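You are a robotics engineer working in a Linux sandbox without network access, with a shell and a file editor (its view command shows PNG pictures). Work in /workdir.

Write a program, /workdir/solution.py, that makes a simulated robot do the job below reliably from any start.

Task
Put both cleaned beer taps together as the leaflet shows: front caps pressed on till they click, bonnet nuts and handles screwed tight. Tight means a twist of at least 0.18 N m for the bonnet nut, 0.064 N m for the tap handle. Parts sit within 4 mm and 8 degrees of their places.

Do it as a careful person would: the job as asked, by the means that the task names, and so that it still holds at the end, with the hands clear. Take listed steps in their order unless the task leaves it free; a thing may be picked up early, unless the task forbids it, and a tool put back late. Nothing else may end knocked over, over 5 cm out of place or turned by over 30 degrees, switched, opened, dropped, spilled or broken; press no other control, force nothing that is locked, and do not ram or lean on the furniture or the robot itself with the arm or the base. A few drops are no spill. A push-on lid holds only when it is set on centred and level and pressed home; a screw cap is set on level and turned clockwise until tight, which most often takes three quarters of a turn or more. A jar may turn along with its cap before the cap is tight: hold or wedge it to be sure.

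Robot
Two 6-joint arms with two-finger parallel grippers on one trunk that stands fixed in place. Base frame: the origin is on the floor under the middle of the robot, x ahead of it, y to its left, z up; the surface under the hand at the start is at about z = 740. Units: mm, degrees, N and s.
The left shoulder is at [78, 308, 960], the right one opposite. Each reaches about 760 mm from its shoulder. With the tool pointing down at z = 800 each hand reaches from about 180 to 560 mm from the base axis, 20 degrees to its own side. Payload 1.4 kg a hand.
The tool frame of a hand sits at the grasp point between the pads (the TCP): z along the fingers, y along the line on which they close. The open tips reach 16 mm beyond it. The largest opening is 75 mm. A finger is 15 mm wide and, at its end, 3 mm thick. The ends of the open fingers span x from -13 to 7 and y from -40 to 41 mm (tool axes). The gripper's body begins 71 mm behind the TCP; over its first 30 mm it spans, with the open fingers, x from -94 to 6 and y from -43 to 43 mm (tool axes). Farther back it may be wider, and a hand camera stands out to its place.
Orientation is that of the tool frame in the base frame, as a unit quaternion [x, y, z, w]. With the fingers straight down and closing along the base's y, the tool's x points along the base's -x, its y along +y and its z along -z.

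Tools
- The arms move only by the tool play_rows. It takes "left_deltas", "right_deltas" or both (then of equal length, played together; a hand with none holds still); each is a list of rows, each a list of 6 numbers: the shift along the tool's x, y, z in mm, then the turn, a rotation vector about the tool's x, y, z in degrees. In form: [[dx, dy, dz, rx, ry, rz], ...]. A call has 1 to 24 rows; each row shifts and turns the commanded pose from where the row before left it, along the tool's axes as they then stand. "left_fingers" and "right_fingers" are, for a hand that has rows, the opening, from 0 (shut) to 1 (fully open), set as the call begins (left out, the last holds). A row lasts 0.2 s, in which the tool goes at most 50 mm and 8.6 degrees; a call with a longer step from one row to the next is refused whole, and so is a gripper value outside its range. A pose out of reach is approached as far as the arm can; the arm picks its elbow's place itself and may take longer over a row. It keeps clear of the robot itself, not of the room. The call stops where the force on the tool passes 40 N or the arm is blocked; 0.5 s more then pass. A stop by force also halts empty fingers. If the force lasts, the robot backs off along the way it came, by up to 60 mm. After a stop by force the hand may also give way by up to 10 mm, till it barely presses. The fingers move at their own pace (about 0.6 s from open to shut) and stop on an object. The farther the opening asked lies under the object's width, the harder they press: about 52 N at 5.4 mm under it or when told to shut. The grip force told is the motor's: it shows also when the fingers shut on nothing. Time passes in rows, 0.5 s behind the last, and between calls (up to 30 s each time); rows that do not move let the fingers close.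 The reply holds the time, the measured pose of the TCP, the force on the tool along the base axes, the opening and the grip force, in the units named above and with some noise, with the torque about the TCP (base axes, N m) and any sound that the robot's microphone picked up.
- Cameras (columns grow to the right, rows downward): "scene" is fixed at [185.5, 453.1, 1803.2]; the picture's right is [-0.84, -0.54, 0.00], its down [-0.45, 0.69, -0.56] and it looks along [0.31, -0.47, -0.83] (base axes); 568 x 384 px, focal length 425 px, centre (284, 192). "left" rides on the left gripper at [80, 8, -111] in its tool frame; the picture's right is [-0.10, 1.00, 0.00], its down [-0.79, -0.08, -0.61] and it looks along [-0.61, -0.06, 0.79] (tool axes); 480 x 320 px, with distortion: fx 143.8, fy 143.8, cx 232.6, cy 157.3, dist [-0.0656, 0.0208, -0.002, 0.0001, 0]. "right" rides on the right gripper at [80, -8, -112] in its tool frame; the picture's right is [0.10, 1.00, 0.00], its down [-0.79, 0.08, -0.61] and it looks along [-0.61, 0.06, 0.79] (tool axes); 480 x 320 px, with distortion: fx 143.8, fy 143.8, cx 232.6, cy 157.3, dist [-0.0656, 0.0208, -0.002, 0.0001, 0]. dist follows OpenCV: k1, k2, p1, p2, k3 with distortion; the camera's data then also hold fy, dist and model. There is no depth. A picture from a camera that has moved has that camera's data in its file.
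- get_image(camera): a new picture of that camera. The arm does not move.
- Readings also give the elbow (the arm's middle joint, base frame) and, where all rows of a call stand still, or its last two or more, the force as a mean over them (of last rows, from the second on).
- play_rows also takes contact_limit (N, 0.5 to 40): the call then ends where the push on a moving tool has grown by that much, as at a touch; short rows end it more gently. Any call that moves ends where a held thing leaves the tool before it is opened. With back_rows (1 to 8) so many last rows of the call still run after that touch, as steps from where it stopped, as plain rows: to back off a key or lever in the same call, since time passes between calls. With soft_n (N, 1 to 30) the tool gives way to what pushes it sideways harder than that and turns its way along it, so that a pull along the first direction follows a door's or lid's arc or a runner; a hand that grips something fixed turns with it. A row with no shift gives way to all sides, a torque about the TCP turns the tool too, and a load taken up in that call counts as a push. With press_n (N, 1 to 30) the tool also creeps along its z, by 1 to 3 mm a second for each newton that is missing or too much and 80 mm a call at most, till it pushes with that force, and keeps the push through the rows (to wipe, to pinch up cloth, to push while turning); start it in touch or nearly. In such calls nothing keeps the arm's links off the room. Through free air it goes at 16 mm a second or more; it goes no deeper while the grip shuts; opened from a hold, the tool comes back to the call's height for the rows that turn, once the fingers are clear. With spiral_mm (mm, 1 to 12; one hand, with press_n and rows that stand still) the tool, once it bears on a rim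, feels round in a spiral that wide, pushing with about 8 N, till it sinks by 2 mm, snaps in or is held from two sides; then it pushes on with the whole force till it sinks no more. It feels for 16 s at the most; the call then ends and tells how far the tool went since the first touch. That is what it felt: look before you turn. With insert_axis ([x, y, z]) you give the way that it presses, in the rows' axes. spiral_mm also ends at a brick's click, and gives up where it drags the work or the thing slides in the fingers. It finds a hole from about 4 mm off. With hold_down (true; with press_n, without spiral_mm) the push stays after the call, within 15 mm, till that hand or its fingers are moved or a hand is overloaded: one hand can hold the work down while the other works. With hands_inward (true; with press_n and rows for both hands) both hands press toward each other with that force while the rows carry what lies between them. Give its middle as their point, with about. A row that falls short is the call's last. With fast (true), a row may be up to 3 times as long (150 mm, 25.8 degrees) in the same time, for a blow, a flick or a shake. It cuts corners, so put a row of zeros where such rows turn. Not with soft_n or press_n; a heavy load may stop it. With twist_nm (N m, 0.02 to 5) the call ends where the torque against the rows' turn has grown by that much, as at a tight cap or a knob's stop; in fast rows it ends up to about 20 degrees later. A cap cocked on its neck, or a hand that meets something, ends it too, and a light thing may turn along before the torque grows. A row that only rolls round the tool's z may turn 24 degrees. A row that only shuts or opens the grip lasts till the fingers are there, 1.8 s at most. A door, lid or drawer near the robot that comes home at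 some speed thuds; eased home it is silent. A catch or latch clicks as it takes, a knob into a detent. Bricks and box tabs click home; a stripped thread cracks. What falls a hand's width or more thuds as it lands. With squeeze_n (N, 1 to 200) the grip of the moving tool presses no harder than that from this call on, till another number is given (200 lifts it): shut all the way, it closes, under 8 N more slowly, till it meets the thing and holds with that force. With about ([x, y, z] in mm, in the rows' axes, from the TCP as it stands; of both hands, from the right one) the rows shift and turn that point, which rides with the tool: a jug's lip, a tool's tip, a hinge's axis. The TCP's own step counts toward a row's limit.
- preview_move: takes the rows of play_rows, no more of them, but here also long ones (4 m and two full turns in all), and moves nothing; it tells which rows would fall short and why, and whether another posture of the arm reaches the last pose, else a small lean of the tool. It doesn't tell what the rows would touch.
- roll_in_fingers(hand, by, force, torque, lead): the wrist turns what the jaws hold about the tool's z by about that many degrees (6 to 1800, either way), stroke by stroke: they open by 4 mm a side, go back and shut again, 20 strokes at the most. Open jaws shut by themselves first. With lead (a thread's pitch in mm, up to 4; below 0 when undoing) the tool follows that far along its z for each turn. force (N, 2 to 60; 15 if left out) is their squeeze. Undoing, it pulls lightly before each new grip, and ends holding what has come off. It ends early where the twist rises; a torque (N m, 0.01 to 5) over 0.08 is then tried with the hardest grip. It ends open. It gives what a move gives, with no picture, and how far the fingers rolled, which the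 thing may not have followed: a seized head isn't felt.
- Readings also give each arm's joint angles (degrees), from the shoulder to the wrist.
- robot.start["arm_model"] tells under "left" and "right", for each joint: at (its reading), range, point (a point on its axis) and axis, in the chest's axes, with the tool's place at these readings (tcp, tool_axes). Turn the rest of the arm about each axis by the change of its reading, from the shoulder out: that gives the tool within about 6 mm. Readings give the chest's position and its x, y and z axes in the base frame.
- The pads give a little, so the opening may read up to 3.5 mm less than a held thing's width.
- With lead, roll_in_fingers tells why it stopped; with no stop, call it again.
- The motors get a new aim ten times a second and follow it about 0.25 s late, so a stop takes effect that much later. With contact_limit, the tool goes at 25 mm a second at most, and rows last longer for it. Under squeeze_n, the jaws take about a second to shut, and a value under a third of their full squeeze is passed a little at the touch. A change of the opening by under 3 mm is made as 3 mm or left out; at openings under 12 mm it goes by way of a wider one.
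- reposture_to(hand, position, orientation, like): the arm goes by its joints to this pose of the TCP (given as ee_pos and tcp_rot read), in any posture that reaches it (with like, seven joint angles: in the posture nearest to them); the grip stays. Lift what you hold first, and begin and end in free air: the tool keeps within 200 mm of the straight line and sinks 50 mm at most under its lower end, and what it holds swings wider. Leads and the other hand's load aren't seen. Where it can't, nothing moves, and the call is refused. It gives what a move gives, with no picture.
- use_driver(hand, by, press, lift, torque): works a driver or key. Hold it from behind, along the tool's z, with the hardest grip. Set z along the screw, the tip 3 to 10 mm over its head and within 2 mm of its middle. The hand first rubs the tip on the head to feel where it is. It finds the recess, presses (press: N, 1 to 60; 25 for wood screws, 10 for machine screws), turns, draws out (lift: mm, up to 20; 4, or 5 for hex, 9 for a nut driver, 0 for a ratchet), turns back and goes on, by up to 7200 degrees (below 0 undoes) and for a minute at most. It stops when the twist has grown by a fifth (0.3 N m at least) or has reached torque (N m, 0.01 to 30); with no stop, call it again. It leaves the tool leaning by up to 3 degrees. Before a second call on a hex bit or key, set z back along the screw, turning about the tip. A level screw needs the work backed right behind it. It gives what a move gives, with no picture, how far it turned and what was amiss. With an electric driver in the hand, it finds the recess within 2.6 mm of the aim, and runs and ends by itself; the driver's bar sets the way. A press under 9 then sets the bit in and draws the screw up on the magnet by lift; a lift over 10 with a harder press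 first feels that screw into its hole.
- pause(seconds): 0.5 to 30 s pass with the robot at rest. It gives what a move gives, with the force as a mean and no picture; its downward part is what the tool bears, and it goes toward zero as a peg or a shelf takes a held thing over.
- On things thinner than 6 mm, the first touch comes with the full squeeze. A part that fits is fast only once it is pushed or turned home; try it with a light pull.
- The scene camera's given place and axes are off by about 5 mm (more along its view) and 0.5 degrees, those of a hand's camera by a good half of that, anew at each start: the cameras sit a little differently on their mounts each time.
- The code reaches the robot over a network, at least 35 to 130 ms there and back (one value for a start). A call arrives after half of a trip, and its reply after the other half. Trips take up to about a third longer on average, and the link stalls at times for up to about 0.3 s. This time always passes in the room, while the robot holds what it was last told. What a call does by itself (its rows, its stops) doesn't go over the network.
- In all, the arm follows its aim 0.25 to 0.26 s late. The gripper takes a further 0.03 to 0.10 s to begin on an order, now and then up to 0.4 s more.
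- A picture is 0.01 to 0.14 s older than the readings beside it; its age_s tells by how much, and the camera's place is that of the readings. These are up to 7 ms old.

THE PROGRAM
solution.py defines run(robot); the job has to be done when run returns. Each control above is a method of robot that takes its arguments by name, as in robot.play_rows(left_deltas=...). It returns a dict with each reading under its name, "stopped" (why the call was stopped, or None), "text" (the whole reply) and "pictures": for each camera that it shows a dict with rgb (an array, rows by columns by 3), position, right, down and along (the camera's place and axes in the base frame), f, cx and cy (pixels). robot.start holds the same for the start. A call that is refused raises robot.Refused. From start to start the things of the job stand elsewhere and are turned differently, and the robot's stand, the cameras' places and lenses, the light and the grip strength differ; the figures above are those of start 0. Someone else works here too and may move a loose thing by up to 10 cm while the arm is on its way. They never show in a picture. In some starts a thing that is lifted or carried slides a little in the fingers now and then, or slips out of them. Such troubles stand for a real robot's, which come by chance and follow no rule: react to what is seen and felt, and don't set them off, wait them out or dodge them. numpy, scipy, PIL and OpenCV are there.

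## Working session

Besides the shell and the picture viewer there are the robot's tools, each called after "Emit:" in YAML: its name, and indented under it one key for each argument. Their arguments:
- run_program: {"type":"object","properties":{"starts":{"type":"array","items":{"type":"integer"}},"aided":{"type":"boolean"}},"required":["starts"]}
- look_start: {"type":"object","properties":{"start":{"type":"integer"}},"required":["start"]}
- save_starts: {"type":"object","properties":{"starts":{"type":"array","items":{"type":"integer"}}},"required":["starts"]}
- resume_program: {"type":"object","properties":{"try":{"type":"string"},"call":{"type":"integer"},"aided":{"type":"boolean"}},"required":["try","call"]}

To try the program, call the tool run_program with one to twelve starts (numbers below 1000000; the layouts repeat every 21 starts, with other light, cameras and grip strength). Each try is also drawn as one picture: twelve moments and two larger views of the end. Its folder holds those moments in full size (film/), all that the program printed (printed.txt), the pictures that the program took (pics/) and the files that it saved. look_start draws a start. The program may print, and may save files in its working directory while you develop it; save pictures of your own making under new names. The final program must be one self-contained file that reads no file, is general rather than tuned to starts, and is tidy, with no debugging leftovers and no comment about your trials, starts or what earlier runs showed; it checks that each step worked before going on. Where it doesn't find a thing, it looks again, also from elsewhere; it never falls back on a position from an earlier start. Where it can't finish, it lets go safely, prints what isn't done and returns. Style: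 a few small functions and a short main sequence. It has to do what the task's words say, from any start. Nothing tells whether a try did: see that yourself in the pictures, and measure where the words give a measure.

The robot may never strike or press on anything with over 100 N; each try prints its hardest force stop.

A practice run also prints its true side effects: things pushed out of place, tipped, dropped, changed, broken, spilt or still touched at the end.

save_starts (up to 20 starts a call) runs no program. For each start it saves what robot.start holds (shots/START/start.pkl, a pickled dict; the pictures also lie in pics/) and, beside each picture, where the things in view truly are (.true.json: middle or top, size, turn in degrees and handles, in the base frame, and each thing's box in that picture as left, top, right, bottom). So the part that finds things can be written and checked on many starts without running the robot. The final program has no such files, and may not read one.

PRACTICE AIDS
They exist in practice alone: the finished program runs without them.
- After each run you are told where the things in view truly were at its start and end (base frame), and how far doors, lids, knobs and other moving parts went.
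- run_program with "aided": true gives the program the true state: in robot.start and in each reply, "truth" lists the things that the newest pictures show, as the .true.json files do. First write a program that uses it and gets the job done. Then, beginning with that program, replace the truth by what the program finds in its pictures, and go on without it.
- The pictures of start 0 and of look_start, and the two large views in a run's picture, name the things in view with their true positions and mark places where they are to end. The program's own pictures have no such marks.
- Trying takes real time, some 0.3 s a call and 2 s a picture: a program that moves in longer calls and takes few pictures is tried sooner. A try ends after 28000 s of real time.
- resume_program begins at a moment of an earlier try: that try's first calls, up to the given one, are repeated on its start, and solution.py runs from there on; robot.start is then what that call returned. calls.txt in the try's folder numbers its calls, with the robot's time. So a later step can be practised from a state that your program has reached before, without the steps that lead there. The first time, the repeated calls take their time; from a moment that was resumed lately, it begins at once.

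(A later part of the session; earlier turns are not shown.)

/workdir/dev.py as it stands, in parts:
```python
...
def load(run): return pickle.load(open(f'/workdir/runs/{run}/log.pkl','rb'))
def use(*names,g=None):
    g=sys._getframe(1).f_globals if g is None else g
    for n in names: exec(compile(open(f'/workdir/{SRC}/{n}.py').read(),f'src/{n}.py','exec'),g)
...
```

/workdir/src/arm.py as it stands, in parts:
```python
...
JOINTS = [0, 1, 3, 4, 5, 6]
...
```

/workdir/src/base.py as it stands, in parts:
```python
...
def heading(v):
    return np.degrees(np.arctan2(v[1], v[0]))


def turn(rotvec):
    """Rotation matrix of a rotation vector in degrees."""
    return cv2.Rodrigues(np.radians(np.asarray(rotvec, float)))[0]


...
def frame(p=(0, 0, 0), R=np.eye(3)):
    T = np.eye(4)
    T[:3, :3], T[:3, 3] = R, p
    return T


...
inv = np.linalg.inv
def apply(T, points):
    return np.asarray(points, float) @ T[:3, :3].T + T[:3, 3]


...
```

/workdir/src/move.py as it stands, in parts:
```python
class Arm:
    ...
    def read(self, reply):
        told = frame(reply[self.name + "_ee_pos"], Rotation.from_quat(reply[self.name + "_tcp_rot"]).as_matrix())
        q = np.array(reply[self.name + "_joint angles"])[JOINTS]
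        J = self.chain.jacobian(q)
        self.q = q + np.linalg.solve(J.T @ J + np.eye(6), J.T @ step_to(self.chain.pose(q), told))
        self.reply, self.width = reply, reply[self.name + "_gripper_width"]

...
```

```bash
cd /workdir; cat src/aid.py; cat mk.sh st.sh; for s in 104 167; do echo == $s; grep -n -i "trouble\|push_home" runs/044_start$s/dev.txt | head -30; done
```

```text
# ================================================================ dev only
import pickle, time, traceback, zlib, base64
KINDS = {'valve piston': PISTON, 'front cap': CAP, 'ball lever': LEVER, 'ball washer': WASHER, 'bonnet nut': NUT, 'brass collar': COLLAR, 'tap handle': HANDLE, 'beer badge': BEER, 'water badge': WATER}
BYNAME = {k.name: k for k in KINDS.values()}
class Cap(Exception): pass
class Rec:
    cap = 2600
    def __init__(s, robot):
        s._r = robot; s.start = robot.start; s.n = 0; s.Refused = robot.Refused; s.log = []; s.lines = []; s.states = {}; s.t = 0; s.O = None; s.yaw = 0; s.truth = robot.start.get('truth', [])
        lv = [t for t in s.truth if t['name'] == 'ball lever' and t['centre'][2] < 795]
        s.yaw = round((lv[0]['yaw'] + 90) / 15) * 15 if lv else 0; s.truth = s.turned(s.truth)
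    def turned(s, truth): return [dict(t, centre=turn(Z * -s.yaw) @ t['centre'], yaw=t['yaw'] - s.yaw) for t in truth]
    def __getattr__(s, name):
        f = getattr(s._r, name)
        def g(**kw):
            if s.n > s.cap: raise Cap()
            try: r = f(**kw)
            except s.Refused as e: say('REFUSED', name, e); raise
            s.n += 1; s.t = r.get('time_s', s.t); s.truth = s.turned(r['truth']) if 'truth' in r else s.truth
            s.log.append((s.n, name, kw, {k: v for k, v in r.items() if k != 'pictures'}))
            odd = [l for l in r.get('text', '').splitlines() if not l.startswith(('left', 'right', 'time_s', 'chest'))] if name != 'get_image' else []
            if odd or r.get('stopped'): say('   !', name, r.get('stopped'), *odd)
            return r
        return g
    def save(s):
        pickle.dump(dict(log=s.log, O=s.O, states=s.states, start={k: v for k, v in s.start.items() if k != 'pictures'}), open('log.pkl', 'wb'))
        open('dev.txt', 'w').write('\n'.join(s.lines) + '\n')
def fmt(v, n=1): return '[' + ' '.join(f'{x:.{n}f}' for x in np.ravel(v)) + ']'
def ang(T): return f"y{np.degrees(np.arctan2(T[1,2],T[0,2])):.0f}p{np.degrees(np.arccos(-T[2,2])):.0f}r{np.degrees(np.arcsin(T[2,1])):.0f}{'F' if T[2,0]>0 else ''}"
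def say(*a): REC.lines.append(f'{REC.n} {REC.t:.0f}s ' + ' '.join(map(str, a)))
def origin(truth):
    lv = [t['centre'] for t in truth if t['name'] == 'ball lever']
    return np.array([lv[0][0] + 60, lv[0][1] - (360 if lv[0][1] > 0 else -240), 740.]) if lv else None
def tr(P, place=None):
    place = P.place if place is None else place
    T = [t for t in REC.truth if KINDS.get(t['name']) in P.kind.like]
    if not T or REC.O is None: return '-'
    t = min(T, key=lambda t: norm(t['centre'] - REC.O - place))
    return f"T{'' if KINDS[t['name']] is P.kind else t['name']}{fmt(t['centre'] - REC.O, 0)}y{t['yaw']:.0f}t{t.get('tilt', 0):.0f}"
def wrap(owner, name, after=None, before=None):
    f = owner[name] if isinstance(owner, dict) else getattr(owner, name)
    def g(*a, **k):
        if before: before(*a, **k)
        r = f(*a, **k)
        if after: after(r, *a, **k)
        return r
    owner.__setitem__(name, g) if isinstance(owner, dict) else setattr(owner, name, g)
def state(b, steps):
    idx = lambda p: b.parts.index(p) if p in b.parts else None
    return copy.deepcopy(dict(n=REC.n, O=REC.O, yaw=REC.yaw, left=len(steps), walls=zlib.compress(np.uint8(b.walls.clip(0, 250)).tobytes()), surveys=b.surveys, doubted=[], stale=b.stale,
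        parts=[dict(vars(p), kind=p.kind.name) for p in b.parts], seat=idx(steps[0][1].part) if steps else None,
        arms={s: dict({k: v for k, v in vars(a).items() if k not in ('robot', 'reply')}, chain=vars(a.chain), model={k: v for k, v in vars(a.model).items() if k != 'chain'}, held=idx(a.held)) for s, a in b.arms.items()}))
def revive(st, robot):
    def make(c, d, **k):
        o = c.__new__(c); o.__dict__.update(d, **k); return o
    b = make(Bench, dict(robot=robot, doubted=[], surveys=st['surveys'], stale=st['stale'], walls=np.float32(np.frombuffer(zlib.decompress(st['walls']), np.uint8)).reshape(GRID.shape[:2])))
    b.parts = [make(Part, d, kind=BYNAME[d['kind']]) for d in st['parts']]; b.arms = {}
    for s, d in st['arms'].items():
        chain = make(Chain, d['chain'])
        b.arms[s] = make(Arm, d, robot=robot, chain=chain, model=make(Calibration, d['model'], chain=chain), held=None if d['held'] is None else b.parts[d['held']])
    steps = leaflet()[len(leaflet()) - st['left']:]
    if st['seat'] is not None: steps[0][1].part = b.parts[st['seat']]
    return b, steps
def trace():
    G = globals()
    def pic(p, b, a, *at):
        REC.log[-1][3]['pic'] = (a.name, p.pose, a.pose, a.width, a.model.support, [(q.kind.name, q.pose, q in at) for q in b.parts])
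        if a.model.support < .4: say('   unplaced', a.name, f'{a.model.support:.2f}')
    wrap(Bench, 'look', pic)
    wrap(Bench, 'survey', lambda r, b: say('survey', *[f'{p.kind.name.split()[-1]}{fmt(p.place, 0)}{p.support:.2f}' for p in b.parts if not p.fitted]))
    wrap(Bench, 'inspect', lambda r, b, p: say('  inspect', p.kind.name, 'sure' if p.sure else 'GONE', fmt(p.place), fmt(p.pose[:3, 2], 2), f'{p.support:.2f}', tr(p)))
    wrap(G, 'plan_fetch', lambda r, b, p, s: say('  plan', f'{r.cost:.1f}', r.arm and (r.arm.name + ' ' + f'w{r.grip.hold.width} ' + ('' if norm(r.grip.away - Z * 30) < 1 else fmt(r.grip.away, 0)) + ang(r.pose @ r.grip.tool) + ('' if r.target is s else ' DETOUR ' + fmt(r.target.pose[:3, 3], 0) + fmt(r.target.pose[:3, 2])))))
    wrap(G, 'grasp', lambda r, a, k, sq=200: sq == 200 and say('  grasp', a.width, fmt(apply(a.pose, PAD))))
    wrap(G, 'put_down', lambda r, b, a, spots: say('  put down', ang(a.pose), fmt(REC.part.place, 0), fmt(REC.part.pose[:3, 2])), lambda b, a, spots: setattr(REC, 'part', a.held))
    wrap(G, 'pick', lambda r, b, p, pl: setattr(p, 'g0', p.gripped) or say('  picked', fmt(p.place), tr(p), 'Gerr', fmt(step_to(inv(pl.grip.tool), p.in_hand))))
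    def watched(m, b, a):
        p = a.held; old = getattr(p, 'g0', p.gripped); p.g0 = p.gripped
        if old is not p.gripped: say('   SLID', fmt(step_to(old, p.gripped)), fmt(p.place), tr(p))
        T = [t for t in REC.truth if KINDS.get(t['name']) is p.kind]
        if T and REC.O is not None:
            t = min(T, key=lambda t: norm(t['centre'] - REC.O - p.place)); tilt = np.degrees(np.arccos(p.pose[2, 2]))
            e, dt = (t['centre'] - REC.O - p.place) @ a.pose[:3, :3], t.get('tilt', 0) - (abs(tilt - 90) if p.kind is PISTON else tilt)
            if norm(e) > 3 or abs(dt) > 5: say('   OFF', fmt(e), f'tilt {dt:.0f}', f'{m.support:.2f}')
        REC.watch = f'{m.support:.2f}'
    wrap(Bench, 'watch', watched)
    wrap(G, 'aim', lambda r, b, a, goal, tip: say('  aim', fmt(step_to(goal @ frame(tip), a.held.pose @ frame(tip))), REC.watch, fmt(a.held.place), tr(a.held), ang(a.pose)))
    def inserted(r, b, a, s): say('  in' if r else '  NOT IN', fmt(step_to(s.pose(), a.pose @ a.held.in_hand)[:3]))
    wrap(G, 'insert', inserted)
    wrap(G, 'feel_for_slot', lambda r, b, a, s, m: say('  slot', fmt(turn_of(inv(m[:3, :3]) @ r[:3, :3])[2], 0), fmt((a.pose @ a.held.in_hand)[:3, 3]), tr(a.held)))
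    wrap(Arm, 'withdraw', None, lambda a: a.held and a.exit and a.held.place[2] > 90 and say('   out from', fmt((a.pose @ a.held.in_hand)[:3, 3])))
    wrap(G, 'check', lambda r, b, a, p, T: say('  check', tr(p), REC.match))
    wrap(G, 'plan_drawing', lambda r, b, p: say('  draw', r[0].name, ang(r[1][0]), tr(p)))
    wrap(G, 'draw_out', lambda r, b, p: say('  drawn', tr(p)))
    wrap(G, 'cramped', lambda r, b: r and say('cramped', *[p.kind.name + fmt(p.place, 0) for p in r]))
    wrap(Match, '__init__', lambda r, m, *a, **k: setattr(REC, 'match', f'{m.support:.2f} {fmt(m.step[:3])}'))
    wrap(G, 'plan_strokes', lambda r, *a: say('  strokes', r[0].name, ang(r[1][0]), len(r[1])))
    def ran(r, a, path, relax=True):
        if not relax:
            if 'twist' not in REC.lines[-1]: say('  twist')
            REC.lines[-1] += f" {a.reply[a.name + '_wrist_torque'][2] * 100:.0f}"
    wrap(Arm, 'run', ran)
    wrap(G, 'push_home', lambda r, b, s: say('  pushed', tr(s.part)))
    wrap(G, 'recover', None, lambda b: say('TROUBLE', REC.trouble, REC.match))
    wrap(Trouble, '__init__', lambda r, t, *a: setattr(REC, 'trouble', a and a[0]))
def begin(robot):
    global REC
    REC = Rec(robot); REC.match = REC.trouble = ''; trace()
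    if 'STATES' not in globals():
        REC.O = origin(REC.truth); return Bench(REC), leaflet()
    now = robot.start if 'left_ee_pos' in robot.start else robot.pause(seconds=.5)
    sts = pickle.loads(zlib.decompress(base64.b64decode(STATES)))
    key = min(sts, key=lambda k: sum(norm(d['q'] - np.array(now[d['name'] + '_joint angles'])[JOINTS]) for d in sts[k]['arms'].values()))
    st = sts[key]; REC.n, REC.O, REC.yaw = st['n'] + (now is not robot.start), st['O'], st.get('yaw', 0); print('from', key)
    b, steps = revive(st, REC)
    for a in b.arms.values(): a.read(now)
    return b, steps
def run(robot):
    t = time.time()
    try:
        bench, steps = begin(robot); stop = globals().get('STOP', 99)
        if 'STATES' not in globals(): attempt(bench, make_room)
        while steps and stop:
            REC.states[len(leaflet()) - len(steps)] = state(bench, steps); say(f'#{len(leaflet()) - len(steps)}', steps[0][0].__name__, steps[0][1].name)
            if not attempt(bench, *steps[0]): print('NOT DONE', steps[0][1].name); say('NOT DONE', REC.trouble); break
            steps.pop(0); stop -= 1
        for arm in sorted(bench.arms.values(), key=lambda arm: not arm.held): attempt(bench, clear_hand, arm)
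        REC.states['end'] = state(bench, steps); say('END')
    except Cap: print('CAP'); say('CAP')
    except Exception: traceback.print_exc(); say(traceback.format_exc())
    REC.save(); print('real', round(time.time() - t), 'cpu', round(time.process_time()))
#!/bin/sh
cd /workdir/src; for f in base vision models arm move find bench plan job "$@"; do cat $f.py; done > ../solution.py; cd ..; python3 -c "import ast;ast.parse(open('solution.py').read())" && wc -l solution.py
#!/usr/bin/env python3
"""st.sh RUN STEP [RUN STEP ...] [stop=N]"""
import sys,pickle,zlib,base64
out={};A=[a for a in sys.argv[1:] if '=' not in a];stop=[a[5:] for a in sys.argv if a.startswith('stop=')]
for run,k in zip(A[::2],A[1::2]):
    st=out[f'{run}#{k}']=pickle.load(open(f'/workdir/runs/{run}/log.pkl','rb'))['states'][int(k)];print(run,k,'call',st['n'])
open('/workdir/src/st.py','w').write('\nSTATES = %r\n'%base64.b64encode(zlib.compress(pickle.dumps(out)))+''.join(f'STOP = {s}\n' for s in stop))
== 104
9:85 196s TROUBLE the piston is not where it was 0.15 [-0.0 -0.2 -0.0]
28:283 483s TROUBLE the piston does not go on 0.34 [-0.1 -0.0 1.0]
36:310 539s TROUBLE the piston has slipped out 0.55 [-0.3 0.5 -0.0]
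83:604 1013s TROUBLE the piston does not go on 0.29 [0.0 0.1 -0.3]
97:704 1165s TROUBLE the piston is not at its stop 0.71 [0.5 -0.5 0.2]
98:717 1182s TROUBLE the piston is not at its stop 0.71 [0.1 -0.1 0.1]
99:729 1198s TROUBLE the piston is not at its stop 0.72 [0.1 -0.2 0.2]
100:742 1215s TROUBLE the piston is not at its stop 0.71 [0.2 -0.1 0.0]
101:754 1231s TROUBLE the piston is not at its stop 0.70 [0.2 -0.2 -0.1]
102:766 1247s TROUBLE the piston is not at its stop 0.71 [0.1 -0.6 0.2]
103:778 1263s TROUBLE the piston is not at its stop 0.71 [0.3 -0.0 0.0]
104:790 1278s TROUBLE the piston is not at its stop 0.72 [0.2 -0.1 0.0]
105:802 1294s TROUBLE the piston is not at its stop 0.72 [-0.3 0.0 0.2]
== 167
13:95 232s TROUBLE the jaws could not get at the front cap 0.66 [-0.0 0.8 0.0]
22:198 425s TROUBLE the piston is not at its stop 0.66 [0.6 -0.2 0.1]
23:210 441s TROUBLE the piston is not at its stop 0.66 [0.4 -0.3 0.2]
24:222 457s TROUBLE the piston is not at its stop 0.65 [0.4 0.0 -0.2]
25:234 472s TROUBLE the piston is not at its stop 0.67 [0.6 -0.1 0.1]
26:246 488s TROUBLE the piston is not at its stop 0.66 [0.0 0.1 0.1]
27:258 504s TROUBLE the piston is not at its stop 0.65 [0.9 -0.0 0.1]
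28:270 520s TROUBLE the piston is not at its stop 0.66 [0.1 -0.1 0.1]
29:282 536s TROUBLE the piston is not at its stop 0.68 [-0.0 -0.3 0.2]
30:293 551s TROUBLE the piston is not at its stop 0.65 [0.8 -0.3 -0.0]
```

```bash
cd /workdir; cat t81.py t111.py v.py | head -80; sed -n 1,24p runs/044_start167/dev.txt | cut -c1-260
```

```text
"""t81.py RUN a b : calls"""
from dev import *
D=load(sys.argv[1]);O=D['O']
for l in D['log']:
    if int(sys.argv[2])<=l[0]<=int(sys.argv[3]):
        r=l[3];n='left' if ('left_deltas' in l[2] or l[2].get('hand')=='left' or l[2].get('camera')=='left') else 'right'
        if l[1]=='get_image':
            print(l[0],'pic',*[f"{t['name'].split()[-1]}{(np.array(t['centre'])-O).round()}y{t['yaw']:.0f}t{t.get('tilt',0):.0f}" for t in r.get('truth',[]) if len(sys.argv)>4 and sys.argv[4] in t['name']]);continue
        print(l[0],l[1][:4],n[0],len(l[2].get(n+'_deltas',[])),(np.array(r[n+'_ee_pos'])-O).round(1),np.array(r[n+'_ft_force']).round(),r[n+'_gripper_width'],[x for x in r['text'].splitlines() if 'heard' in x] or '')
from dev import *
use('base','vision','models','arm','move','find','bench','plan','job','aid')
class R: pass
def rv(run,key='end'):
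    L=load(run);b,steps=revive(L['states'][key],R());return b
Arm.run=lambda a,path,relax=True:setattr(a,'q',path[-1])
if __name__=='__main__':
  for s in (20,41,62):
    b=rv(f'043_start{s}');p=min(b.parts,key=lambda q:norm(q.place-(82,-34,12)));a=b.arms[-1]
    print(s,p.place,p.misses,len(p.tried));p.misses=0;p.tried=p.tried[:0];p.pose=frame((82.5,-34.3,11.5))
    for h in HOLDS[p.kind]:
        for g in grips(b,a,p,p.pose,h)[:3]:
            T=p.pose@g.tool;print('  ',h.width,h.cost,round(g.cost,1),ang(T),T[:3,3].round(),g.away.round(),a.model.rough(T)[0].round(),b.gaps(T[None],a.balls(T[None],h.width+h.play),p).min().round(1))
    print([q.place for q in cramped(b)])
"""v.py RUN zoom half call call ...: crops round the part looked at"""
from dev import *
use('base','vision','models','arm','move','find')
ims=[];run=sys.argv[1];sc=float(sys.argv[2]);h=int(sys.argv[3])
for n in sys.argv[4:]:
    if '_' in n: run=n;continue
    p=pic(run,int(n.rstrip('o')));c=p.at[0][1][:3,3] if p.at else apply(p.tool,PAD)
    items=([(k.shape,T,(0,255,0)) for k,T in p.at]+[(STATION,np.eye(4))]) if n[-1]=='o' else []
    keep=p.screens;p.screens=p.screens[:1]
    ims.append(label(show(p,items,sc,around(p,c,h) if h else None),f'{run[4:]} {p.n}'))
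sheet(ims,max(1,int(1500//ims[0].shape[1])))
41 80s survey badge[12 260 48]0.66 badge[12 -340 48]0.61 piston[-129 361 27]0.55 handle[13 362 57]0.59 piston[-130 -240 29]0.62 lever[-61 360 48]0.55 lever[-60 -240 48]0.47 handle[32 -252 22]0.70 nut[-72 288 22]0.58 nut[-36 -351 22]0.60 cap[-128 251 25]0.54 co
41 80s cramped brass collar[83 -34 12] front cap[-67 -285 26]
48 116s   inspect ball washer sure [86.1 -34.0 11.3] [0.01 0.00 1.00] 0.50 Tbrass collar[82 -34 12]y20t0
60 138s   grasp 18.8 [87.0 -32.9 14.7]
63 141s   picked [86.1 -34.0 11.3] Tbrass collar[84 -31 41]y19t0 Gerr [-0.2 0.0 -1.1 -0.0 -0.6 0.0]
68 168s    SLID [4.0 0.4 2.6 0.0 0.5 -0.0] [-163.1 121.2 34.0] Tbrass collar[-162 121 37]y130t1
68 168s    OFF [79.6 55.6 34.2] tilt -1 0.44
70 171s    OFF [79.9 56.5 11.5] tilt -1 0.47
74 176s   put down y-79p5r-0F [-160 120 6] [0.0 0.0 1.0]
82 200s   inspect front cap sure [-66.3 -285.4 24.1] [-1.00 -0.05 0.01] 0.55 T[-66 -286 23]y-87t90
82 200s   draw right y80p45r0F T[-66 -286 23]y-87t90
95 232s   drawn T[-65 -310 23]y92t90
95 232s TROUBLE the jaws could not get at the front cap 0.66 [-0.0 0.8 0.0]
134 306s survey badge[13 260 48]0.71 handle[12 360 57]0.74 badge[12 -340 48]0.62 piston[-131 360 28]0.59 lever[-60 -240 48]0.51 piston[-129 -241 28]0.62 lever[-60 360 47]0.51 handle[32 -252 22]0.66 nut[-72 288 22]0.59 nut[-35 -352 22]0.58 washer[-115 -14 6]0.7
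134 306s #0 put_on left piston
134 306s   plan 6.9 left w11 y3p59r5
151 349s   grasp 10.0 [-141.4 359.3 27.8]
154 352s   picked [-130.8 360.0 27.7] T[-134 359 50]y-92t4 Gerr [-0.4 0.0 0.4 -0.0 -0.9 -0.0]
177 378s   aim [-1.7 0.2 -0.7 0.2 0.2 0.5] 0.37 [-59.9 58.0 99.1] T[-61 58 99]y-90t10 y0p69r0
181 392s   in [-0.7 -0.6 -0.8]
184 396s #1 g left piston
198 425s TROUBLE the piston is not at its stop 0.66 [0.6 -0.2 0.1]
210 441s TROUBLE the piston is not at its stop 0.66 [0.4 -0.3 0.2]
222 457s TROUBLE the piston is not at its stop 0.65 [0.4 0.0 -0.2]
```

```bash
cd /workdir; cat src/models.py
```

```text
# ---------------------------------------------------------------- the station, the parts and the gripper
# The station's frame has its origin on the table, midway between the taps' necks; x points away from the robot.

LEFT, RIGHT = 1, -1
TAP_Y, BORE_Z, NECK_TOP, SPIGOT_X = 58, 100.5, 126.5, -29
BAR_TOP, SLOT_X, SLOT_Y = 128, 55.1, 112
TRAY_Y, TRAY_TOP = 300, 10
UNSEEN = (ANY, 0)


def span(middle, half):
    return middle - half, middle + half


def station_side(side):
    y, tray = side * TAP_Y, side * TRAY_Y
    return [
        box((-175, 54.7), span(tray, 100), (1, TRAY_TOP), NOT_GREEN),
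        box(span(-60, 11.9), span(tray + 60, 11.9), (9, 30.3), ANY, .7),
        box(span(12, 9.8), span(tray - 40, 14.8), (9, 28.3), ANY, .7),
        box((-144, -106.5), span(tray + 60, 3.5), (9, 21.5), ANY, .5),
        rod((12, tray + 60, 9), (12, tray + 60, 22), 3.5, *UNSEEN, sides=8),
        box(span(-123, 12), span(tray, 9), (9, 17), *UNSEEN),
        rod((55, side * 100, 5), (55, side * 100, 76), 9, ANY, .3),
        box(span(SLOT_X, 3.5), span(side * SLOT_Y, 7.7), (BAR_TOP - 1, BAR_TOP + .2)),
        rod((35.3, y, BORE_Z), (41, y, BORE_Z), 17.1, ANY, .5),
        rod((-21.3, y, BORE_Z), (36, y, BORE_Z), 13.9),
        rod((SPIGOT_X + 1, y, BORE_Z), (-20, y, BORE_Z), 9.7, ANY, .5),
        rod((SPIGOT_X, y, BORE_Z), (-27, y, BORE_Z), 8.2),
        rod((0, y, BORE_Z), (0, y, NECK_TOP), 12),
        rod((0, y, NECK_TOP - 1), (0, y, NECK_TOP + .2), 9, ANY, .5),
        rod((21.3, y, 90), (4.8, y, 46), 6, ANY, .5),
        box((15, 37), (y + side * 14, y + side * 32), (82, 105), *UNSEEN)]


STATION = Shape([box((-8.6, 91.1), span(0, 140), (1.5, 5.5), ANY, .7), box((40.2, 70), span(0, 134.7), (74.8, BAR_TOP))]
                + station_side(LEFT) + station_side(RIGHT))


def turned(profile, *look):
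    """Convex body of revolution about z, from pairs of a height and a radius."""
    rings = [rod(Z * a, Z * b, (r, s)).corners for (a, r), (b, s) in zip(profile, profile[1:])]
    return Solid(np.unique(np.vstack(rings).round(6), axis=0), *look)


def hole(at, radius):
    return rod(Z * at * .9, Z * (at + np.sign(at) * .2), radius, DARK)


class Kind:
    """A kind of part; it goes on along its -z. It lies at one of the tilts; a round one looks alike all round its z."""

    def __init__(self, name, solids, width, tilts, round=True):
        self.name, self.shape, self.width, self.tilts, self.round = name, Shape(solids), width, tilts, round
        self.like, self.corners = (self,), np.vstack([s.corners for s in solids])
        self.half = self.corners[:, 2].max().round()
        heights = np.linspace(-self.half + width / 4, self.half - width / 4, 5)
        self.balls = np.array([(0, 0, z, min(width * .6, 25)) for z in heights])


BRASS, RED, BLUE, DISC = vec(.9, .1, -1), vec(1, -.5, -.5), vec(-.9, -.3, 1.2), Z * 10.7
PISTON = Kind("piston", [box(span(0, 5.5), span(0, 5.5), (-26, 15), BRASS), rod(Z * 14, Z * 34, 3.5, ANY, .6),
                         rod(Z * -25.9, Z * -34, (5.3, 1.5), ANY, .5), box(span(0, 5.7), span(0, 2.5), (-7.5, .5), DARK)], 11, [90], False)
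CAP = Kind("front cap", [turned([(10, 11), (8, 13.2), (-10, 13.2)]), hole(-10, 10.3)], 26.5, [0, 90, 180])
LEVER = Kind("ball lever", [rod(Z * -6, Z * 34, 3.9), rod(Z * -34, Z * -16, 2.5, ANY, .5),
                            turned([(-11 - 8 * np.cos(a), 8 * np.sin(a)) for a in np.linspace(.35, 2.65, 7)])], 8, [93])
BALL = Shape(LEVER.shape.solids[2:])
WASHER = Kind("ball washer", [rod(Z * -6, Z * 6, 8), hole(6, 4.4), hole(-6, 4.4)], 16, [0, 90])
NUT = Kind("bonnet nut", [turned([(-11, 16.2), (8.5, 16.2), (11, 14)]), hole(11, 4.6), hole(-11, 12.3)], 32.5, [0, 90, 180])
COLLAR = Kind("brass collar", [rod(Z * -6, Z * 6, 10), hole(6, 4.6), hole(-6, 4.6)], 20, [0, 90])
HANDLE = Kind("tap handle", [turned([(-47, 8), (28, 12.8), (38, 12.5), (44, 9.5), (47, 5)]), hole(-47, 4.3)], 20, [86.5])
BEER, WATER = (Kind(name, [rod(DISC - X * 3, DISC + X * 3, 24.8, hue, sides=32), box(span(0, 2.8), span(0, 7), (-35.5, -12), hue)],
                    49.6, [90], False) for name, hue in (("beer badge", RED), ("water badge", BLUE)))
RINGS = WASHER.like = COLLAR.like = WASHER, COLLAR
CUPS = NUT.like = CAP.like = NUT, CAP
BADGES = BEER.like = WATER.like = BEER, WATER
KEYED = PISTON, LEVER, *BADGES
STOCK = (PISTON, LEVER, HANDLE, *RINGS, *CUPS) * 2 + BADGES
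AHEAD = spin(-Y * 90)
HOLDERS = [(kind, shifted(pose, Y * side * TRAY_Y)) for side, badge in zip((LEFT, RIGHT), BADGES) for kind, pose in (
    (PISTON, frame((-130, 60, 27)) @ AHEAD), (LEVER, frame((-60, 60, 48))), (HANDLE, frame((12, 60, 57))), (badge, frame((12, -40, 47))))]

BEAM = Shape([box((0, 150), span(0, 420), (800, 850), *UNSEEN)])  # carries the shoulders; in the robot's frame
PAD = vec(1, 0, 9)
FINGER = [(7, 16, 1.5), (-3.5, 16, 1.5), (7, -14, 6.3), (-29, -14, 3), (7, -54, 22.5), (-60, -54, 20)]


@functools.lru_cache(None)
def gripper(opening):
    """What the gripper hides from its own camera."""
    solids = [box((-96, 10), span(0, 46), (-92, -68), *UNSEEN), rod((-44, 0, -220), (-44, 0, -90), 31, *UNSEEN, sides=10),
              box((-96, 10), span(0, opening / 2 + 27), (-74, -52), *UNSEEN)]
    for side, piece in itertools.product((LEFT, RIGHT), (FINGER[:4], FINGER[2:])):
        solids.append(Solid([(x, side * (opening / 2 + y), z) for x, z, thick in piece for y in (0, thick)], *UNSEEN))
    return Shape(solids)


def gripper_edges(side):
    """The edges that the open gripper shows to its own camera; the right one mirrors the left."""
    both = [[(7.6, 36.4, 8.7), (7.6, 39.3, -43.3)], [(-8.9, 36.9, 8.7), (-40.9, 38.4, -29.3)],
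            [(7.6, 38.7, 14.7), (7.6, 43.8, -13.7), (7.6, 60, -53), (7.6, 60.7, -61.3)]]
    lines = both + [np.multiply(line, (1, -1, 1)) for line in both] + [
        [(-38.5, 27.4, -86), (-38.5, 27.4, -108)], [(-35, -26.6, -86), (-35, -26.6, -108)],
        [(3, -56, -66.8), (-29, -56, -66.8)], [(7.1, -2, -74.7), (7.1, -22, -74.7)], [(7.1, 5, -64.6), (7.1, 26, -64.6)]]
    return Shape([], [edge(*np.multiply(ends, (1, side, 1))) for line in lines for ends in zip(line, line[1:])])


@functools.lru_cache(None)
def hand_balls(side, opening):
    """Balls (x, y, z, radius) that cover the hand: fingers, slide, motor, and the camera on its rod."""
    finger = [(x, 1, 15, 1) for x in (6, 1.5, -2.5)] + [(x, 1.5, 8, 2) for x in (5, -1, -8)] + [(x, 2, 0, 3) for x in (4, -5, -14)]
    finger += [(x, 3, -10, 4) for x in (3, -10, -22)] + [(x, 4.5, -22, 6) for x in (2, -15, -31)]
    finger += [(x, 7, -37, 9) for x in (-1, -22, -42)] + [(x, 11, -57, 12) for x in range(-2, -90, -20)]
    balls = [(x, way * (opening / 2 + y), z, r) for x, y, z, r in finger for way in (1, -1)]
    balls += [(x, y, -80, 12) for x in range(-4, -90, -20) for y in (-33, -11, 11, 33) if x in (-4, -84) or abs(y) > 20]
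    balls += [(-44, 0, z, 30) for z in range(-100, -190, -20)] + [(-44, 0, -220, 42)]
    return np.array(balls + [(x, side * 5, -120, 9) for x in range(-5, 70, 16)] + [(86, side * 8, -120, 17)], float)
```

```bash
cd /workdir; cat dev.py | head -70; cat > t120.py <<'E'
"""t120.py RUN.. : the pushes of the piston"""
from dev import *
use('base','vision','models','arm','move')
import re
def rd(r,n): return frame(r[n+'_ee_pos'],Rotation.from_quat(r[n+'_tcp_rot']).as_matrix())
for run in sys.argv[1:]:
    D=load(run);O=D['O'];L={l[0]:l for l in D['log']};lines=open(f'runs/{run}/dev.txt').read().splitlines()
    yaw=D['states'][0].get('yaw',0) if 0 in D['states'] else 0;k=0
    for ln in lines:
        if 'not at its stop' in ln and 'TROUBLE' in ln or '  pushed' in ln:
            n=int(ln.split()[0]);k+='stop' in ln
            if k>3 and 'stop' in ln: continue
            ps=[i for i in range(n-14,n+1) if i in L and L[i][1]=='get_image'][-1]
            name,_,T,w,sup,_=L[ps][3]['pic'];R0=rd(L[ps-1][3],name)
            out=[]
            for i in range(ps-1,n):
                if L[i][1]!='play_rows':continue
                r=L[i][3];P=T@inv(R0)@rd(r,name);out.append((apply(P,(-3.5,0,16)).round(1),(turn(Z*-yaw)@r[name+'_ft_force']).round(),f"y{heading(P[:3,2]):.0f}p{np.degrees(np.arccos(-P[2,2])):.0f}"))
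            tt=[(turn(Z*-yaw)@t['centre']-O).round(1) for i in range(ps,n+8) if i in L for t in L[i][3].get('truth',[]) if t['name']=='valve piston' and t['centre'][2]>820 and abs((turn(Z*-yaw)@t['centre']-O)[1]-out[0][0][1])<20]
            print(run[4:],n,'OK ' if 'pushed' in ln else 'BAD',name[0],*out[0][:1],'>',*out[-1],'T',*tt[:1],*tt[-1:],np.array(r[name+'_joint angles'])[JOINTS].round())
E
export OMP_NUM_THREADS=1; python3 t120.py 044_start{83,104,125,146,167,188,209,230,473,474,477,481} 2>&1 | cut -c1-200
```

```text
import pickle,numpy as np,cv2,glob,json,sys,time
np.set_printoptions(precision=2,suppress=True,linewidth=200)
import os; SRC=os.environ.get('SRC','src')
def load(run): return pickle.load(open(f'/workdir/runs/{run}/log.pkl','rb'))
def use(*names,g=None):
    g=sys._getframe(1).f_globals if g is None else g
    for n in names: exec(compile(open(f'/workdir/{SRC}/{n}.py').read(),f'src/{n}.py','exec'),g)
def show(pic,items,sc=3,crop=None,flip=True,most=3000):
    """items: (shape,pose[,colour]) outlines over the picture"""
    im=np.clip(pic.rgb[...,::-1],0,255).astype(np.uint8)
    x0,y0,x1,y1=crop or (0,0,im.shape[1],im.shape[0])
    M=np.array([[1/sc,0,x0+.5/sc-.5],[0,1/sc,y0+.5/sc-.5]])
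    im=cv2.warpAffine(im,M,(int((x1-x0)*sc),int((y1-y0)*sc)),flags=cv2.INTER_CUBIC|cv2.WARP_INVERSE_MAP)
    for it in items:
        o=pic.outline(it[0],it[1],most)
        for u in (o[1]-(x0,y0)+.5)*sc-.5: cv2.circle(im,tuple(int(round(a*8)) for a in u),3,it[2] if len(it)>2 else (0,0,255),-1,cv2.LINE_AA,3)
    return np.ascontiguousarray(im[::-1,::-1]) if flip else im
def around(pic,p,w,h=None):
    u=pic.pixels(np.array(p,float)).round().astype(int);h=h or w
    return (u[0]-w,u[1]-h,u[0]+w,u[1]+h)
def label(im,t): cv2.putText(im,str(t),(3,14),0,.5,(0,255,255),1); return im
def sheet(ims,cols,out='/workdir/pics/a.png'):
    from mont import mont
    mont(ims,out,1,cols)
def pics(run,tag=None,side=None,g=None):
    g=sys._getframe(1).f_globals if g is None else g
    D=load(run);out=[]
    for n in D['notes']:
        if n[1]=='pic' and tag in(None,n[3]) and side in(None,n[2]):
            r=D['log'][n[0]-1][2];p=g['Picture'](r['pictures'][n[2]]);p.given=p.pose;p.pose=n[4];p.tool=n[5];p.width=n[6];p.note=n;p.truth=r.get('truth');p.side=n[2];p.tag=n[3];p.run=run
            p.screens=[(g['gripper'](round(p.width)),p.tool,1)];out.append(p)
    return out
def ortho(pic,O,u,v,ur,vr,sc=6,step=10,gain=None):
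    """view of plane O+a*u+b*v, a right, b up, with grid"""
    a=ur[0]+(np.arange(int((ur[1]-ur[0])*sc))+.5)/sc;b=vr[1]-(np.arange(int((vr[1]-vr[0])*sc))+.5)/sc
    P=np.array(O,float)+a[None,:,None]*np.array(u,float)+b[:,None,None]*np.array(v,float)
    uv=pic.pixels(P).astype(np.float32)
    im=cv2.remap(pic.rgb[...,::-1],uv,None,cv2.INTER_LANCZOS4)
    im=(np.clip(im/255,0,1)**(gain or .7)*255).astype(np.uint8)
    for A in range(int(np.ceil(ur[0]/step))*step,int(ur[1])+1,step):
        x=int(round((A-ur[0])*sc));cv2.putText(im,str(A),(x-10,im.shape[0]-3),0,.35,(0,255,255),1)
        for B in range(int(np.ceil(vr[0]/step))*step,int(vr[1])+1,step):
            y=int(round((vr[1]-B)*sc));cv2.drawMarker(im,(x,y),(0,0,255),0,5)
    for B in range(int(np.ceil(vr[0]/step))*step,int(vr[1])+1,step):
        cv2.putText(im,str(B),(1,int((vr[1]-B)*sc)+4),0,.35,(0,255,255),1)
    return im
def allpics(g,runs=('009_start0','009_start2','009_start4','009_start13')):
    return [p for r in runs for p in pics(r,g=g)]
def db(name='db.pkl'):
    g=sys._getframe(1).f_globals;out=[];G={}
    for d in pickle.load(open('/workdir/'+name,'rb')):
        p=g['Picture'].__new__(g['Picture']);p.__dict__.update(d);p.rgb=p.rgb.astype(np.float32)
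        w=round(p.width);G[w]=G.get(w) or g['gripper'](w);p.screens=[(G[w],p.tool,3)];out.append(p)
    return out
def best(P,pt,direction,n=3,power=3,pad=25):
    """pictures that see pt from about this direction, near"""
    pt=np.array(pt,float);d=np.array(direction,float);d/=np.linalg.norm(d);sc=[]
    Q=pt+pad*np.array([[0,0,0],[1,0,0],[-1,0,0],[0,1,0],[0,-1,0],[0,0,1],[0,0,-1]])
    for p in P:
        v=p.eye-pt;r=np.linalg.norm(v)
        ok=p.inside(p.pixels(Q)).all() and not p.screened(Q).any()
        sc.append(ok*max(0,v@d/r)**power/r)
    return [P[i] for i in np.argsort(sc)[::-1][:n]]

def things(p,g=None):
    g=sys._getframe(1).f_globals if g is None else g
    K={k.name:k for k in g.values() if type(k).__name__=='Kind'};K['badge']=g['BEER']
    return [(K[n].shape,T,(0,255,0)) for n,T in p.note[8]]
def survey(run):
    g=sys._getframe(1).f_globals;P=pics(run,g=g)
start83 331 BAD r [-50.4  61.2  93.1] > [-30.3  64.4  92.7] [-3. -0.  2.] y2p39 T [-14.   58.1 100. ] [-4.1 58.1 99. ] [ 16.  26. 109.  22. 123.  51.]
start83 343 OK  r [-50.6  59.9  92.2] > [-37.5  61.7  92.4] [-7. -2.  4.] y2p38 T [-4.1 58.1 99. ] [-3.4 58.8 99. ] [ 16.  26. 109.  24. 122.  51.]
start83 1026 BAD r [-49.7 -53.9  92.9] > [-31.1 -51.6  93.4] [-7. -1.  6.] y3p39 T [-14.  -57.9 100. ] [ -4.1 -57.9  99. ] [  4.   7. 135.   9. 118.  39.]
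start83 1038 BAD r [-49.  -53.1  93.9] > [-30.9 -51.8  93.7] [-6.  1.  7.] y2p39 T [ -4.1 -57.9  99. ] [ -4.1 -57.9  99. ] [  4.   7. 135.  10. 118.  39.]
start104 704 BAD r [-49.4  62.5  93.2] > [-30.8  64.5  93.9] [-5.  1.  4.] y2p39 T [-14.   58.1 100. ] [ -7.7  58.8 100. ] [ 16.  26. 108.  23. 123.  51.]
start104 717 BAD r [-48.   61.8  93.9] > [-30.7  63.7  94.7] [-3.  1.  3.] y2p39 T [ -7.7  58.8 100. ] [-4.1 58.1 99. ] [ 16.  26. 108.  23. 123.  51.]
start104 729 BAD r [-49.1  60.8  92.9] > [-30.5  64.1  92.1] [-4. -1.  2.] y2p39 T [-4.1 58.1 99. ] [-4.1 58.1 99. ] [ 16.  26. 108.  23. 123.  51.]
start125 263 BAD r [-49.7  62.2  93.4] > [-29.8  65.4  94.7] [-4.  1.  3.] y3p39 T [-14.7  58.8 100. ] [-10.5  58.8 100. ] [ 16.  26. 108.  23. 123.  52.]
start125 276 BAD r [-48.5  63.8  92.6] > [-30.1  64.8  93.8] [-3.  0.  3.] y3p39 T [-10.5  58.8 100. ] [ -7.7  58.8 100. ] [ 16.  26. 109.  22. 123.  51.]
start125 288 BAD r [-49.8  61.4  92.6] > [-30.3  64.5  92.9] [-5.  0.  1.] y2p39 T [ -7.7  58.8 100. ] [-4.1 58.1 99. ] [ 16.  26. 109.  22. 123.  51.]
start125 337 OK  r [-49.7  59.7  92.6] > [-37.9  62.2  92.8] [-5.  1.  4.] y2p38 T [-4.1 58.1 99. ] [-3.4 58.8 99. ] [ 16.  26. 109.  24. 122.  51.]
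start146 372 BAD r [-50.2  62.1  93.3] > [-29.9  63.8  94.1] [-3. -1.  3.] y2p39 T [-15.5  58.1 100. ] [-5.6 58.1 99. ] [ 16.  26. 108.  23. 123.  52.]
start146 384 BAD r [-48.7  64.2  94.7] > [-30.2  64.1  93.8] [-4.  0.  2.] y2p39 T [-5.6 58.1 99. ] [-4.1 58.1 99. ] [ 16.  26. 109.  23. 123.  52.]
start146 396 BAD r [-48.3  62.   93.4] > [-30.4  63.5  94.2] [-5. -2.  2.] y2p39 T [-4.1 58.1 99. ] [-4.1 58.1 99. ] [ 16.  26. 108.  23. 123.  51.]
start146 421 OK  r [-50.   61.8  92.8] > [-37.3  62.4  93.1] [-5. -2.  5.] y2p38 T [-4.1 58.1 99. ] [-3.4 58.8 99. ] [ 16.  26. 109.  24. 122.  52.]
start146 1205 OK  r [-49.4 -54.9  93.3] > [-38.  -53.8  92.3] [-11.  -1.   8.] y3p37 T [-13.3 -57.2 100. ] [ -3.4 -57.2  99. ] [  4.   7. 135.  11. 117.  39.]
start167 198 BAD r [-50.   61.5  93.1] > [-30.8  63.7  93.9] [-3.  1.  3.] y2p39 T [-14.   58.1 100. ] [-4.8 58.8 99. ] [ 16.  26. 108.  24. 123.  52.]
start167 210 BAD r [-48.8  62.1  93. ] > [-30.7  63.9  93.8] [-5.  1.  1.] y3p39 T [-4.8 58.8 99. ] [-4.1 58.1 99. ] [ 16.  26. 109.  23. 123.  51.]
start167 222 BAD r [-48.1  61.4  92.4] > [-30.8  64.   91.9] [-4.  0.  2.] y2p39 T [-4.1 58.1 99. ] [-4.1 58.1 99. ] [ 16.  26. 108.  23. 123.  52.]
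start188 397 BAD r [-48.7  64.1  93.7] > [-30.3  65.4  94.9] [-3. -2.  4.] y3p39 T [-14.7  58.8 100. ] [-10.5  58.8 100. ] [ 16.  26. 108.  23. 123.  52.]
start188 409 BAD r [-49.   61.4  93.9] > [-30.   64.1  92.8] [-3.  1.  3.] y2p39 T [-10.5  58.8 100. ] [-4.1 58.1 99. ] [ 16.  26. 108.  23. 123.  52.]
start188 421 BAD r [-49.4  61.   92.1] > [-29.9  64.3  90.9] [-4.  1.  2.] y2p39 T [-4.1 58.1 99. ] [-4.1 58.1 99. ] [ 16.  26. 109.  22. 123.  52.]
start188 434 OK  r [-49.1  59.5  92.7] > [-37.9  61.9  92.7] [-6. -1.  4.] y2p38 T [-4.1 58.1 99. ] [-3.4 58.8 99. ] [ 16.  26. 108.  24. 122.  51.]
start188 1194 OK  r [-67.3 -54.1  90.6] > [-40.1 -59.3  86.8] [-9.  1.  7.] y1p37 T [-31.  -57.9  99. ] [ -4.1 -57.9  99. ] [  4.   7. 136.  11. 118.  38.]
start209 90 BAD r [-50.2  62.3  92.7] > [-30.8  64.1  93.1] [-4.  0.  2.] y3p39 T [-14.7  58.8 100. ] [-5.6 58.1 99. ] [ 16.  26. 109.  22. 123.  51.]
start209 107 BAD r [-50.3  60.   92.6] > [-30.3  63.5  91.7] [-3. -1.  1.] y2p39 T [-5.6 58.1 99. ] [-4.1 58.1 99. ] [ 16.  26. 109.  22. 123.  51.]
start209 120 BAD r [-47.9  63.4  93.9] > [-30.4  63.8  93.3] [-3. -0.  2.] y2p39 T [-4.1 58.1 99. ] [-4.1 58.1 99. ] [ 16.  26. 109.  23. 123.  51.]
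start230 183 BAD r [-49.9  62.4  92.7] > [-30.7  64.8  93.4] [-3.  0.  3.] y3p39 T [-14.7  58.8 100. ] [ -7.7  58.8 100. ] [ 16.  26. 108.  23. 123.  51.]
start230 195 BAD r [-48.9  60.6  92.8] > [-30.7  64.1  92.6] [-5. -2.  2.] y2p39 T [ -7.7  58.8 100. ] [-4.1 58.1 99. ] [ 16.  26. 108.  23. 123.  52.]
start230 207 BAD r [-49.   61.8  92.2] > [-30.4  64.   92.7] [-3.  1.  2.] y2p39 T [-4.1 58.1 99. ] [-4.1 58.1 99. ] [ 16.  26. 108.  23. 123.  51.]
start230 282 OK  r [-49.   60.6  92.1] > [-38.   62.2  92.6] [-7. -2.  3.] y2p38 T [-4.1 58.1 99. ] [-3.4 58.8 99. ] [ 16.  26. 109.  24. 122.  51.]
start473 104 OK  l [-68.1  57.2  91.1] > [-39.   57.7  91.4] [-6.  0.  4.] y1p37 T [-32.  58.  99.] [-4. 57. 99.] [ 44.  34.  94.  19. 116.  33.]
start473 717 OK  r [-50.5 -56.6  91.4] > [-38.7 -56.7  91.7] [-7. -1.  5.] y0p37 T [-15. -58. 100.] [ -4. -58.  99.] [ 30.  23. 114.   8. 106.  26.]
start474 80 OK  r [-51.7  58.1  91.8] > [-38.6  56.6  93.2] [-5. -0.  4.] y-0p37 T [-16.  58. 100.] [-4. 58. 99.] [ 41.  39.  88.  25. 110.  29.]
start474 655 OK  r [-68.2 -57.   90.1] > [-39.6 -60.5  93.6] [-8. -1.  7.] y-0p37 T [-32. -58.  99.] [ -4. -58.  99.] [ 28.  25. 111.  11. 104.  18.]
start477 103 OK  l [-51.8  56.8  92.7] > [-37.8  59.1  90.8] [-7.  2.  5.] y0p37 T [-17.  58. 100.] [-4. 58. 99.] [ 33.  36.  93.  17. 108.  25.]
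start477 684 OK  r [-49.7 -56.8  92.3] > [-38.7 -58.3  91.3] [-7. -1.  3.] y-0p37 T [-14. -58. 100.] [ -4. -58.  99.] [ 33.  35.  94.  15. 108.  27.]
start481 114 BAD l [-67.4  55.9  90.2] > [-64.1  56.1  90.3] [-12.   2.  11.] y0p33 T [-31.  58.  99.] [-27.  58. 100.] [ 37.  31. 100.  25. 110.  28.]
start481 126 OK  l [-49.7  55.5  92. ] > [-39.1  55.3  92.4] [-7.  1.  4.] y-1p37 T [-14.  58. 100.] [-4. 57. 99.] [ 36.  32.  99.  20. 111.  28.]
start481 723 OK  r [-69.2 -55.8  90.8] > [-39.4 -58.4  92.8] [-8. -1.  4.] y-1p37 T [-33. -58.  99.] [ -4. -58.  99.] [ 36.  30. 102.  17. 110.  27.]
```

```bash
cd /workdir; for s in 83 125 146 188 230 209; do echo == $s; grep -E "TROUBLE|^[0-9]+ [0-9]+s #|DONE|END|draw|cramped" runs/044_start$s/dev.txt | grep -v "not at its stop" | sed -E 's/ [0-9.]+ \[[^]]*\]$//; s/^([0-9]+) [0-9]+s/\1/; s/put_on //; s/TROUBLE the/!/; s/right/R/; s/left/L/' | tr '\n' ';' | cut -c1-1800; echo; done
```

```text
== 83
170 #0 L piston;317 #1 g L piston;343 #2 L front cap;434 #3 L ball lever;460 #4 L ball washer;533 #5 L bonnet nut;575 #6 screw L bonnet nut;697 #7 L brass collar;770 #8 L tap handle;806 #9 screw L tap handle;956 #10 R piston;1016 #11 g R piston;1126 END;

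== 125
116 cramped brass collar[83 -35 12];155 #0 L piston;251 #1 g L piston;337 #2 L front cap;432 #3 L ball lever;459 #4 L ball washer;495 #5 L bonnet nut;537 #6 screw L bonnet nut;659 #7 L brass collar;769 #8 L tap handle;823 ! tap handle does not sit at its place;929 #9 screw L tap handle;1079 #10 R piston;1142 #11 g R piston;1253 END;

== 146
43 cramped front cap[-66 -285 24];50   draw R y80p45r0F T[-66 -286 23]y-87t90;63   drawn T[-63 -336 24]y90t90;63 ! jaws could not get at the front cap;105 #0 L piston;311 ! piston does not go on;362 #1 g L piston;421 #2 L front cap;526 ! front cap does not go on;613 #3 L ball lever;648 #4 L ball washer;682 #5 L bonnet nut;720 #6 screw L bonnet nut;843 #7 L brass collar;898 #8 L tap handle;930 #9 screw L tap handle;1078 #10 R piston;1078 ! jaws could not get at the piston;1087 ! jaws could not get at the piston;1095 ! jaws could not get at the piston;1103 ! jaws could not get at the piston;1111 ! jaws could not get at the piston;1119 ! jaws could not get at the piston;1194 #11 g R piston;1205 #12 R front cap;1282 #13 R ball lever;1308 #14 R ball washer;1321 TROUBLE no clear way;1324 TROUBLE no clear way;1327 TROUBLE no clear way;1330 TROUBLE no clear way;1333 TROUBLE no clear way;1336 TROUBLE no clear way;1339 TROUBLE no clear way;1342 TROUBLE no clear way;1345 TROUBLE no clear way;1348 NOT DONE no clear way;1348 TROUBLE no clear way;1351 TROUBLE no clear way;1354 TROUBLE no clear way;1357 TROUBLE no clear way;1360 TROUBLE no clear way;1363 TROUBLE no clear way;1366 TROUBLE no clear way;1369 TROUBLE no clear way;1372 TROUBLE no clear way;1376 END;

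== 188
42 cramped front cap[-66 -285 24] brass collar[83 -35 12];103 #0 L piston;331 ! piston does not go on;385 #1 g L piston;434 #2 L front cap;553 #3 L ball lever;594 #4 L ball washer;630 #5 L bonnet nut;669 #6 screw L bonnet nut;794 #7 L brass collar;830 #8 L tap handle;845 ! arm fell short;869 ! arm fell short;917 #9 screw L tap handle;1071 #10 R piston;1071 ! jaws could not get at the piston;1182 #11 g R piston;1194 #12 R front cap;1246 #13 R ball lever;1277 #14 R ball washer;1349 #15 R bonnet nut;1389 #16 screw R bonnet nut;1519 #17 R brass collar;1555 #18 R tap handle;1594 #19 screw R tap handle;1749 #20 L beer badge;1790 #21 R water badge;1821 END;

== 230
41 cramped front cap[-67 -285 25] brass collar[83 -34 12];48   draw R y80p45r0F T[-66 -286 23]y-87t90;61   drawn T[-64 -323 23]y91t90;61 ! jaws could not get at the front cap;102 #0 L piston;171 #1 g L piston;282 #2 L front cap;389 ! front cap does not go on;443 #3 L ball lever;477 #4 L ball washer;513 #5 L bonnet nut;562 #6 screw L bonnet nut;683 #7 L brass collar;725 #8 L tap handle;764 #9 screw L tap handle;916 #10 R piston;932 TROUBLE stopped in row 5 (R hand): the held thing L the tool; the commanded pose is now the measured one;1018 #11 g R piston;1130 END;

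== 209
41 #0 L piston;76 #1 g L piston;200 END;
```

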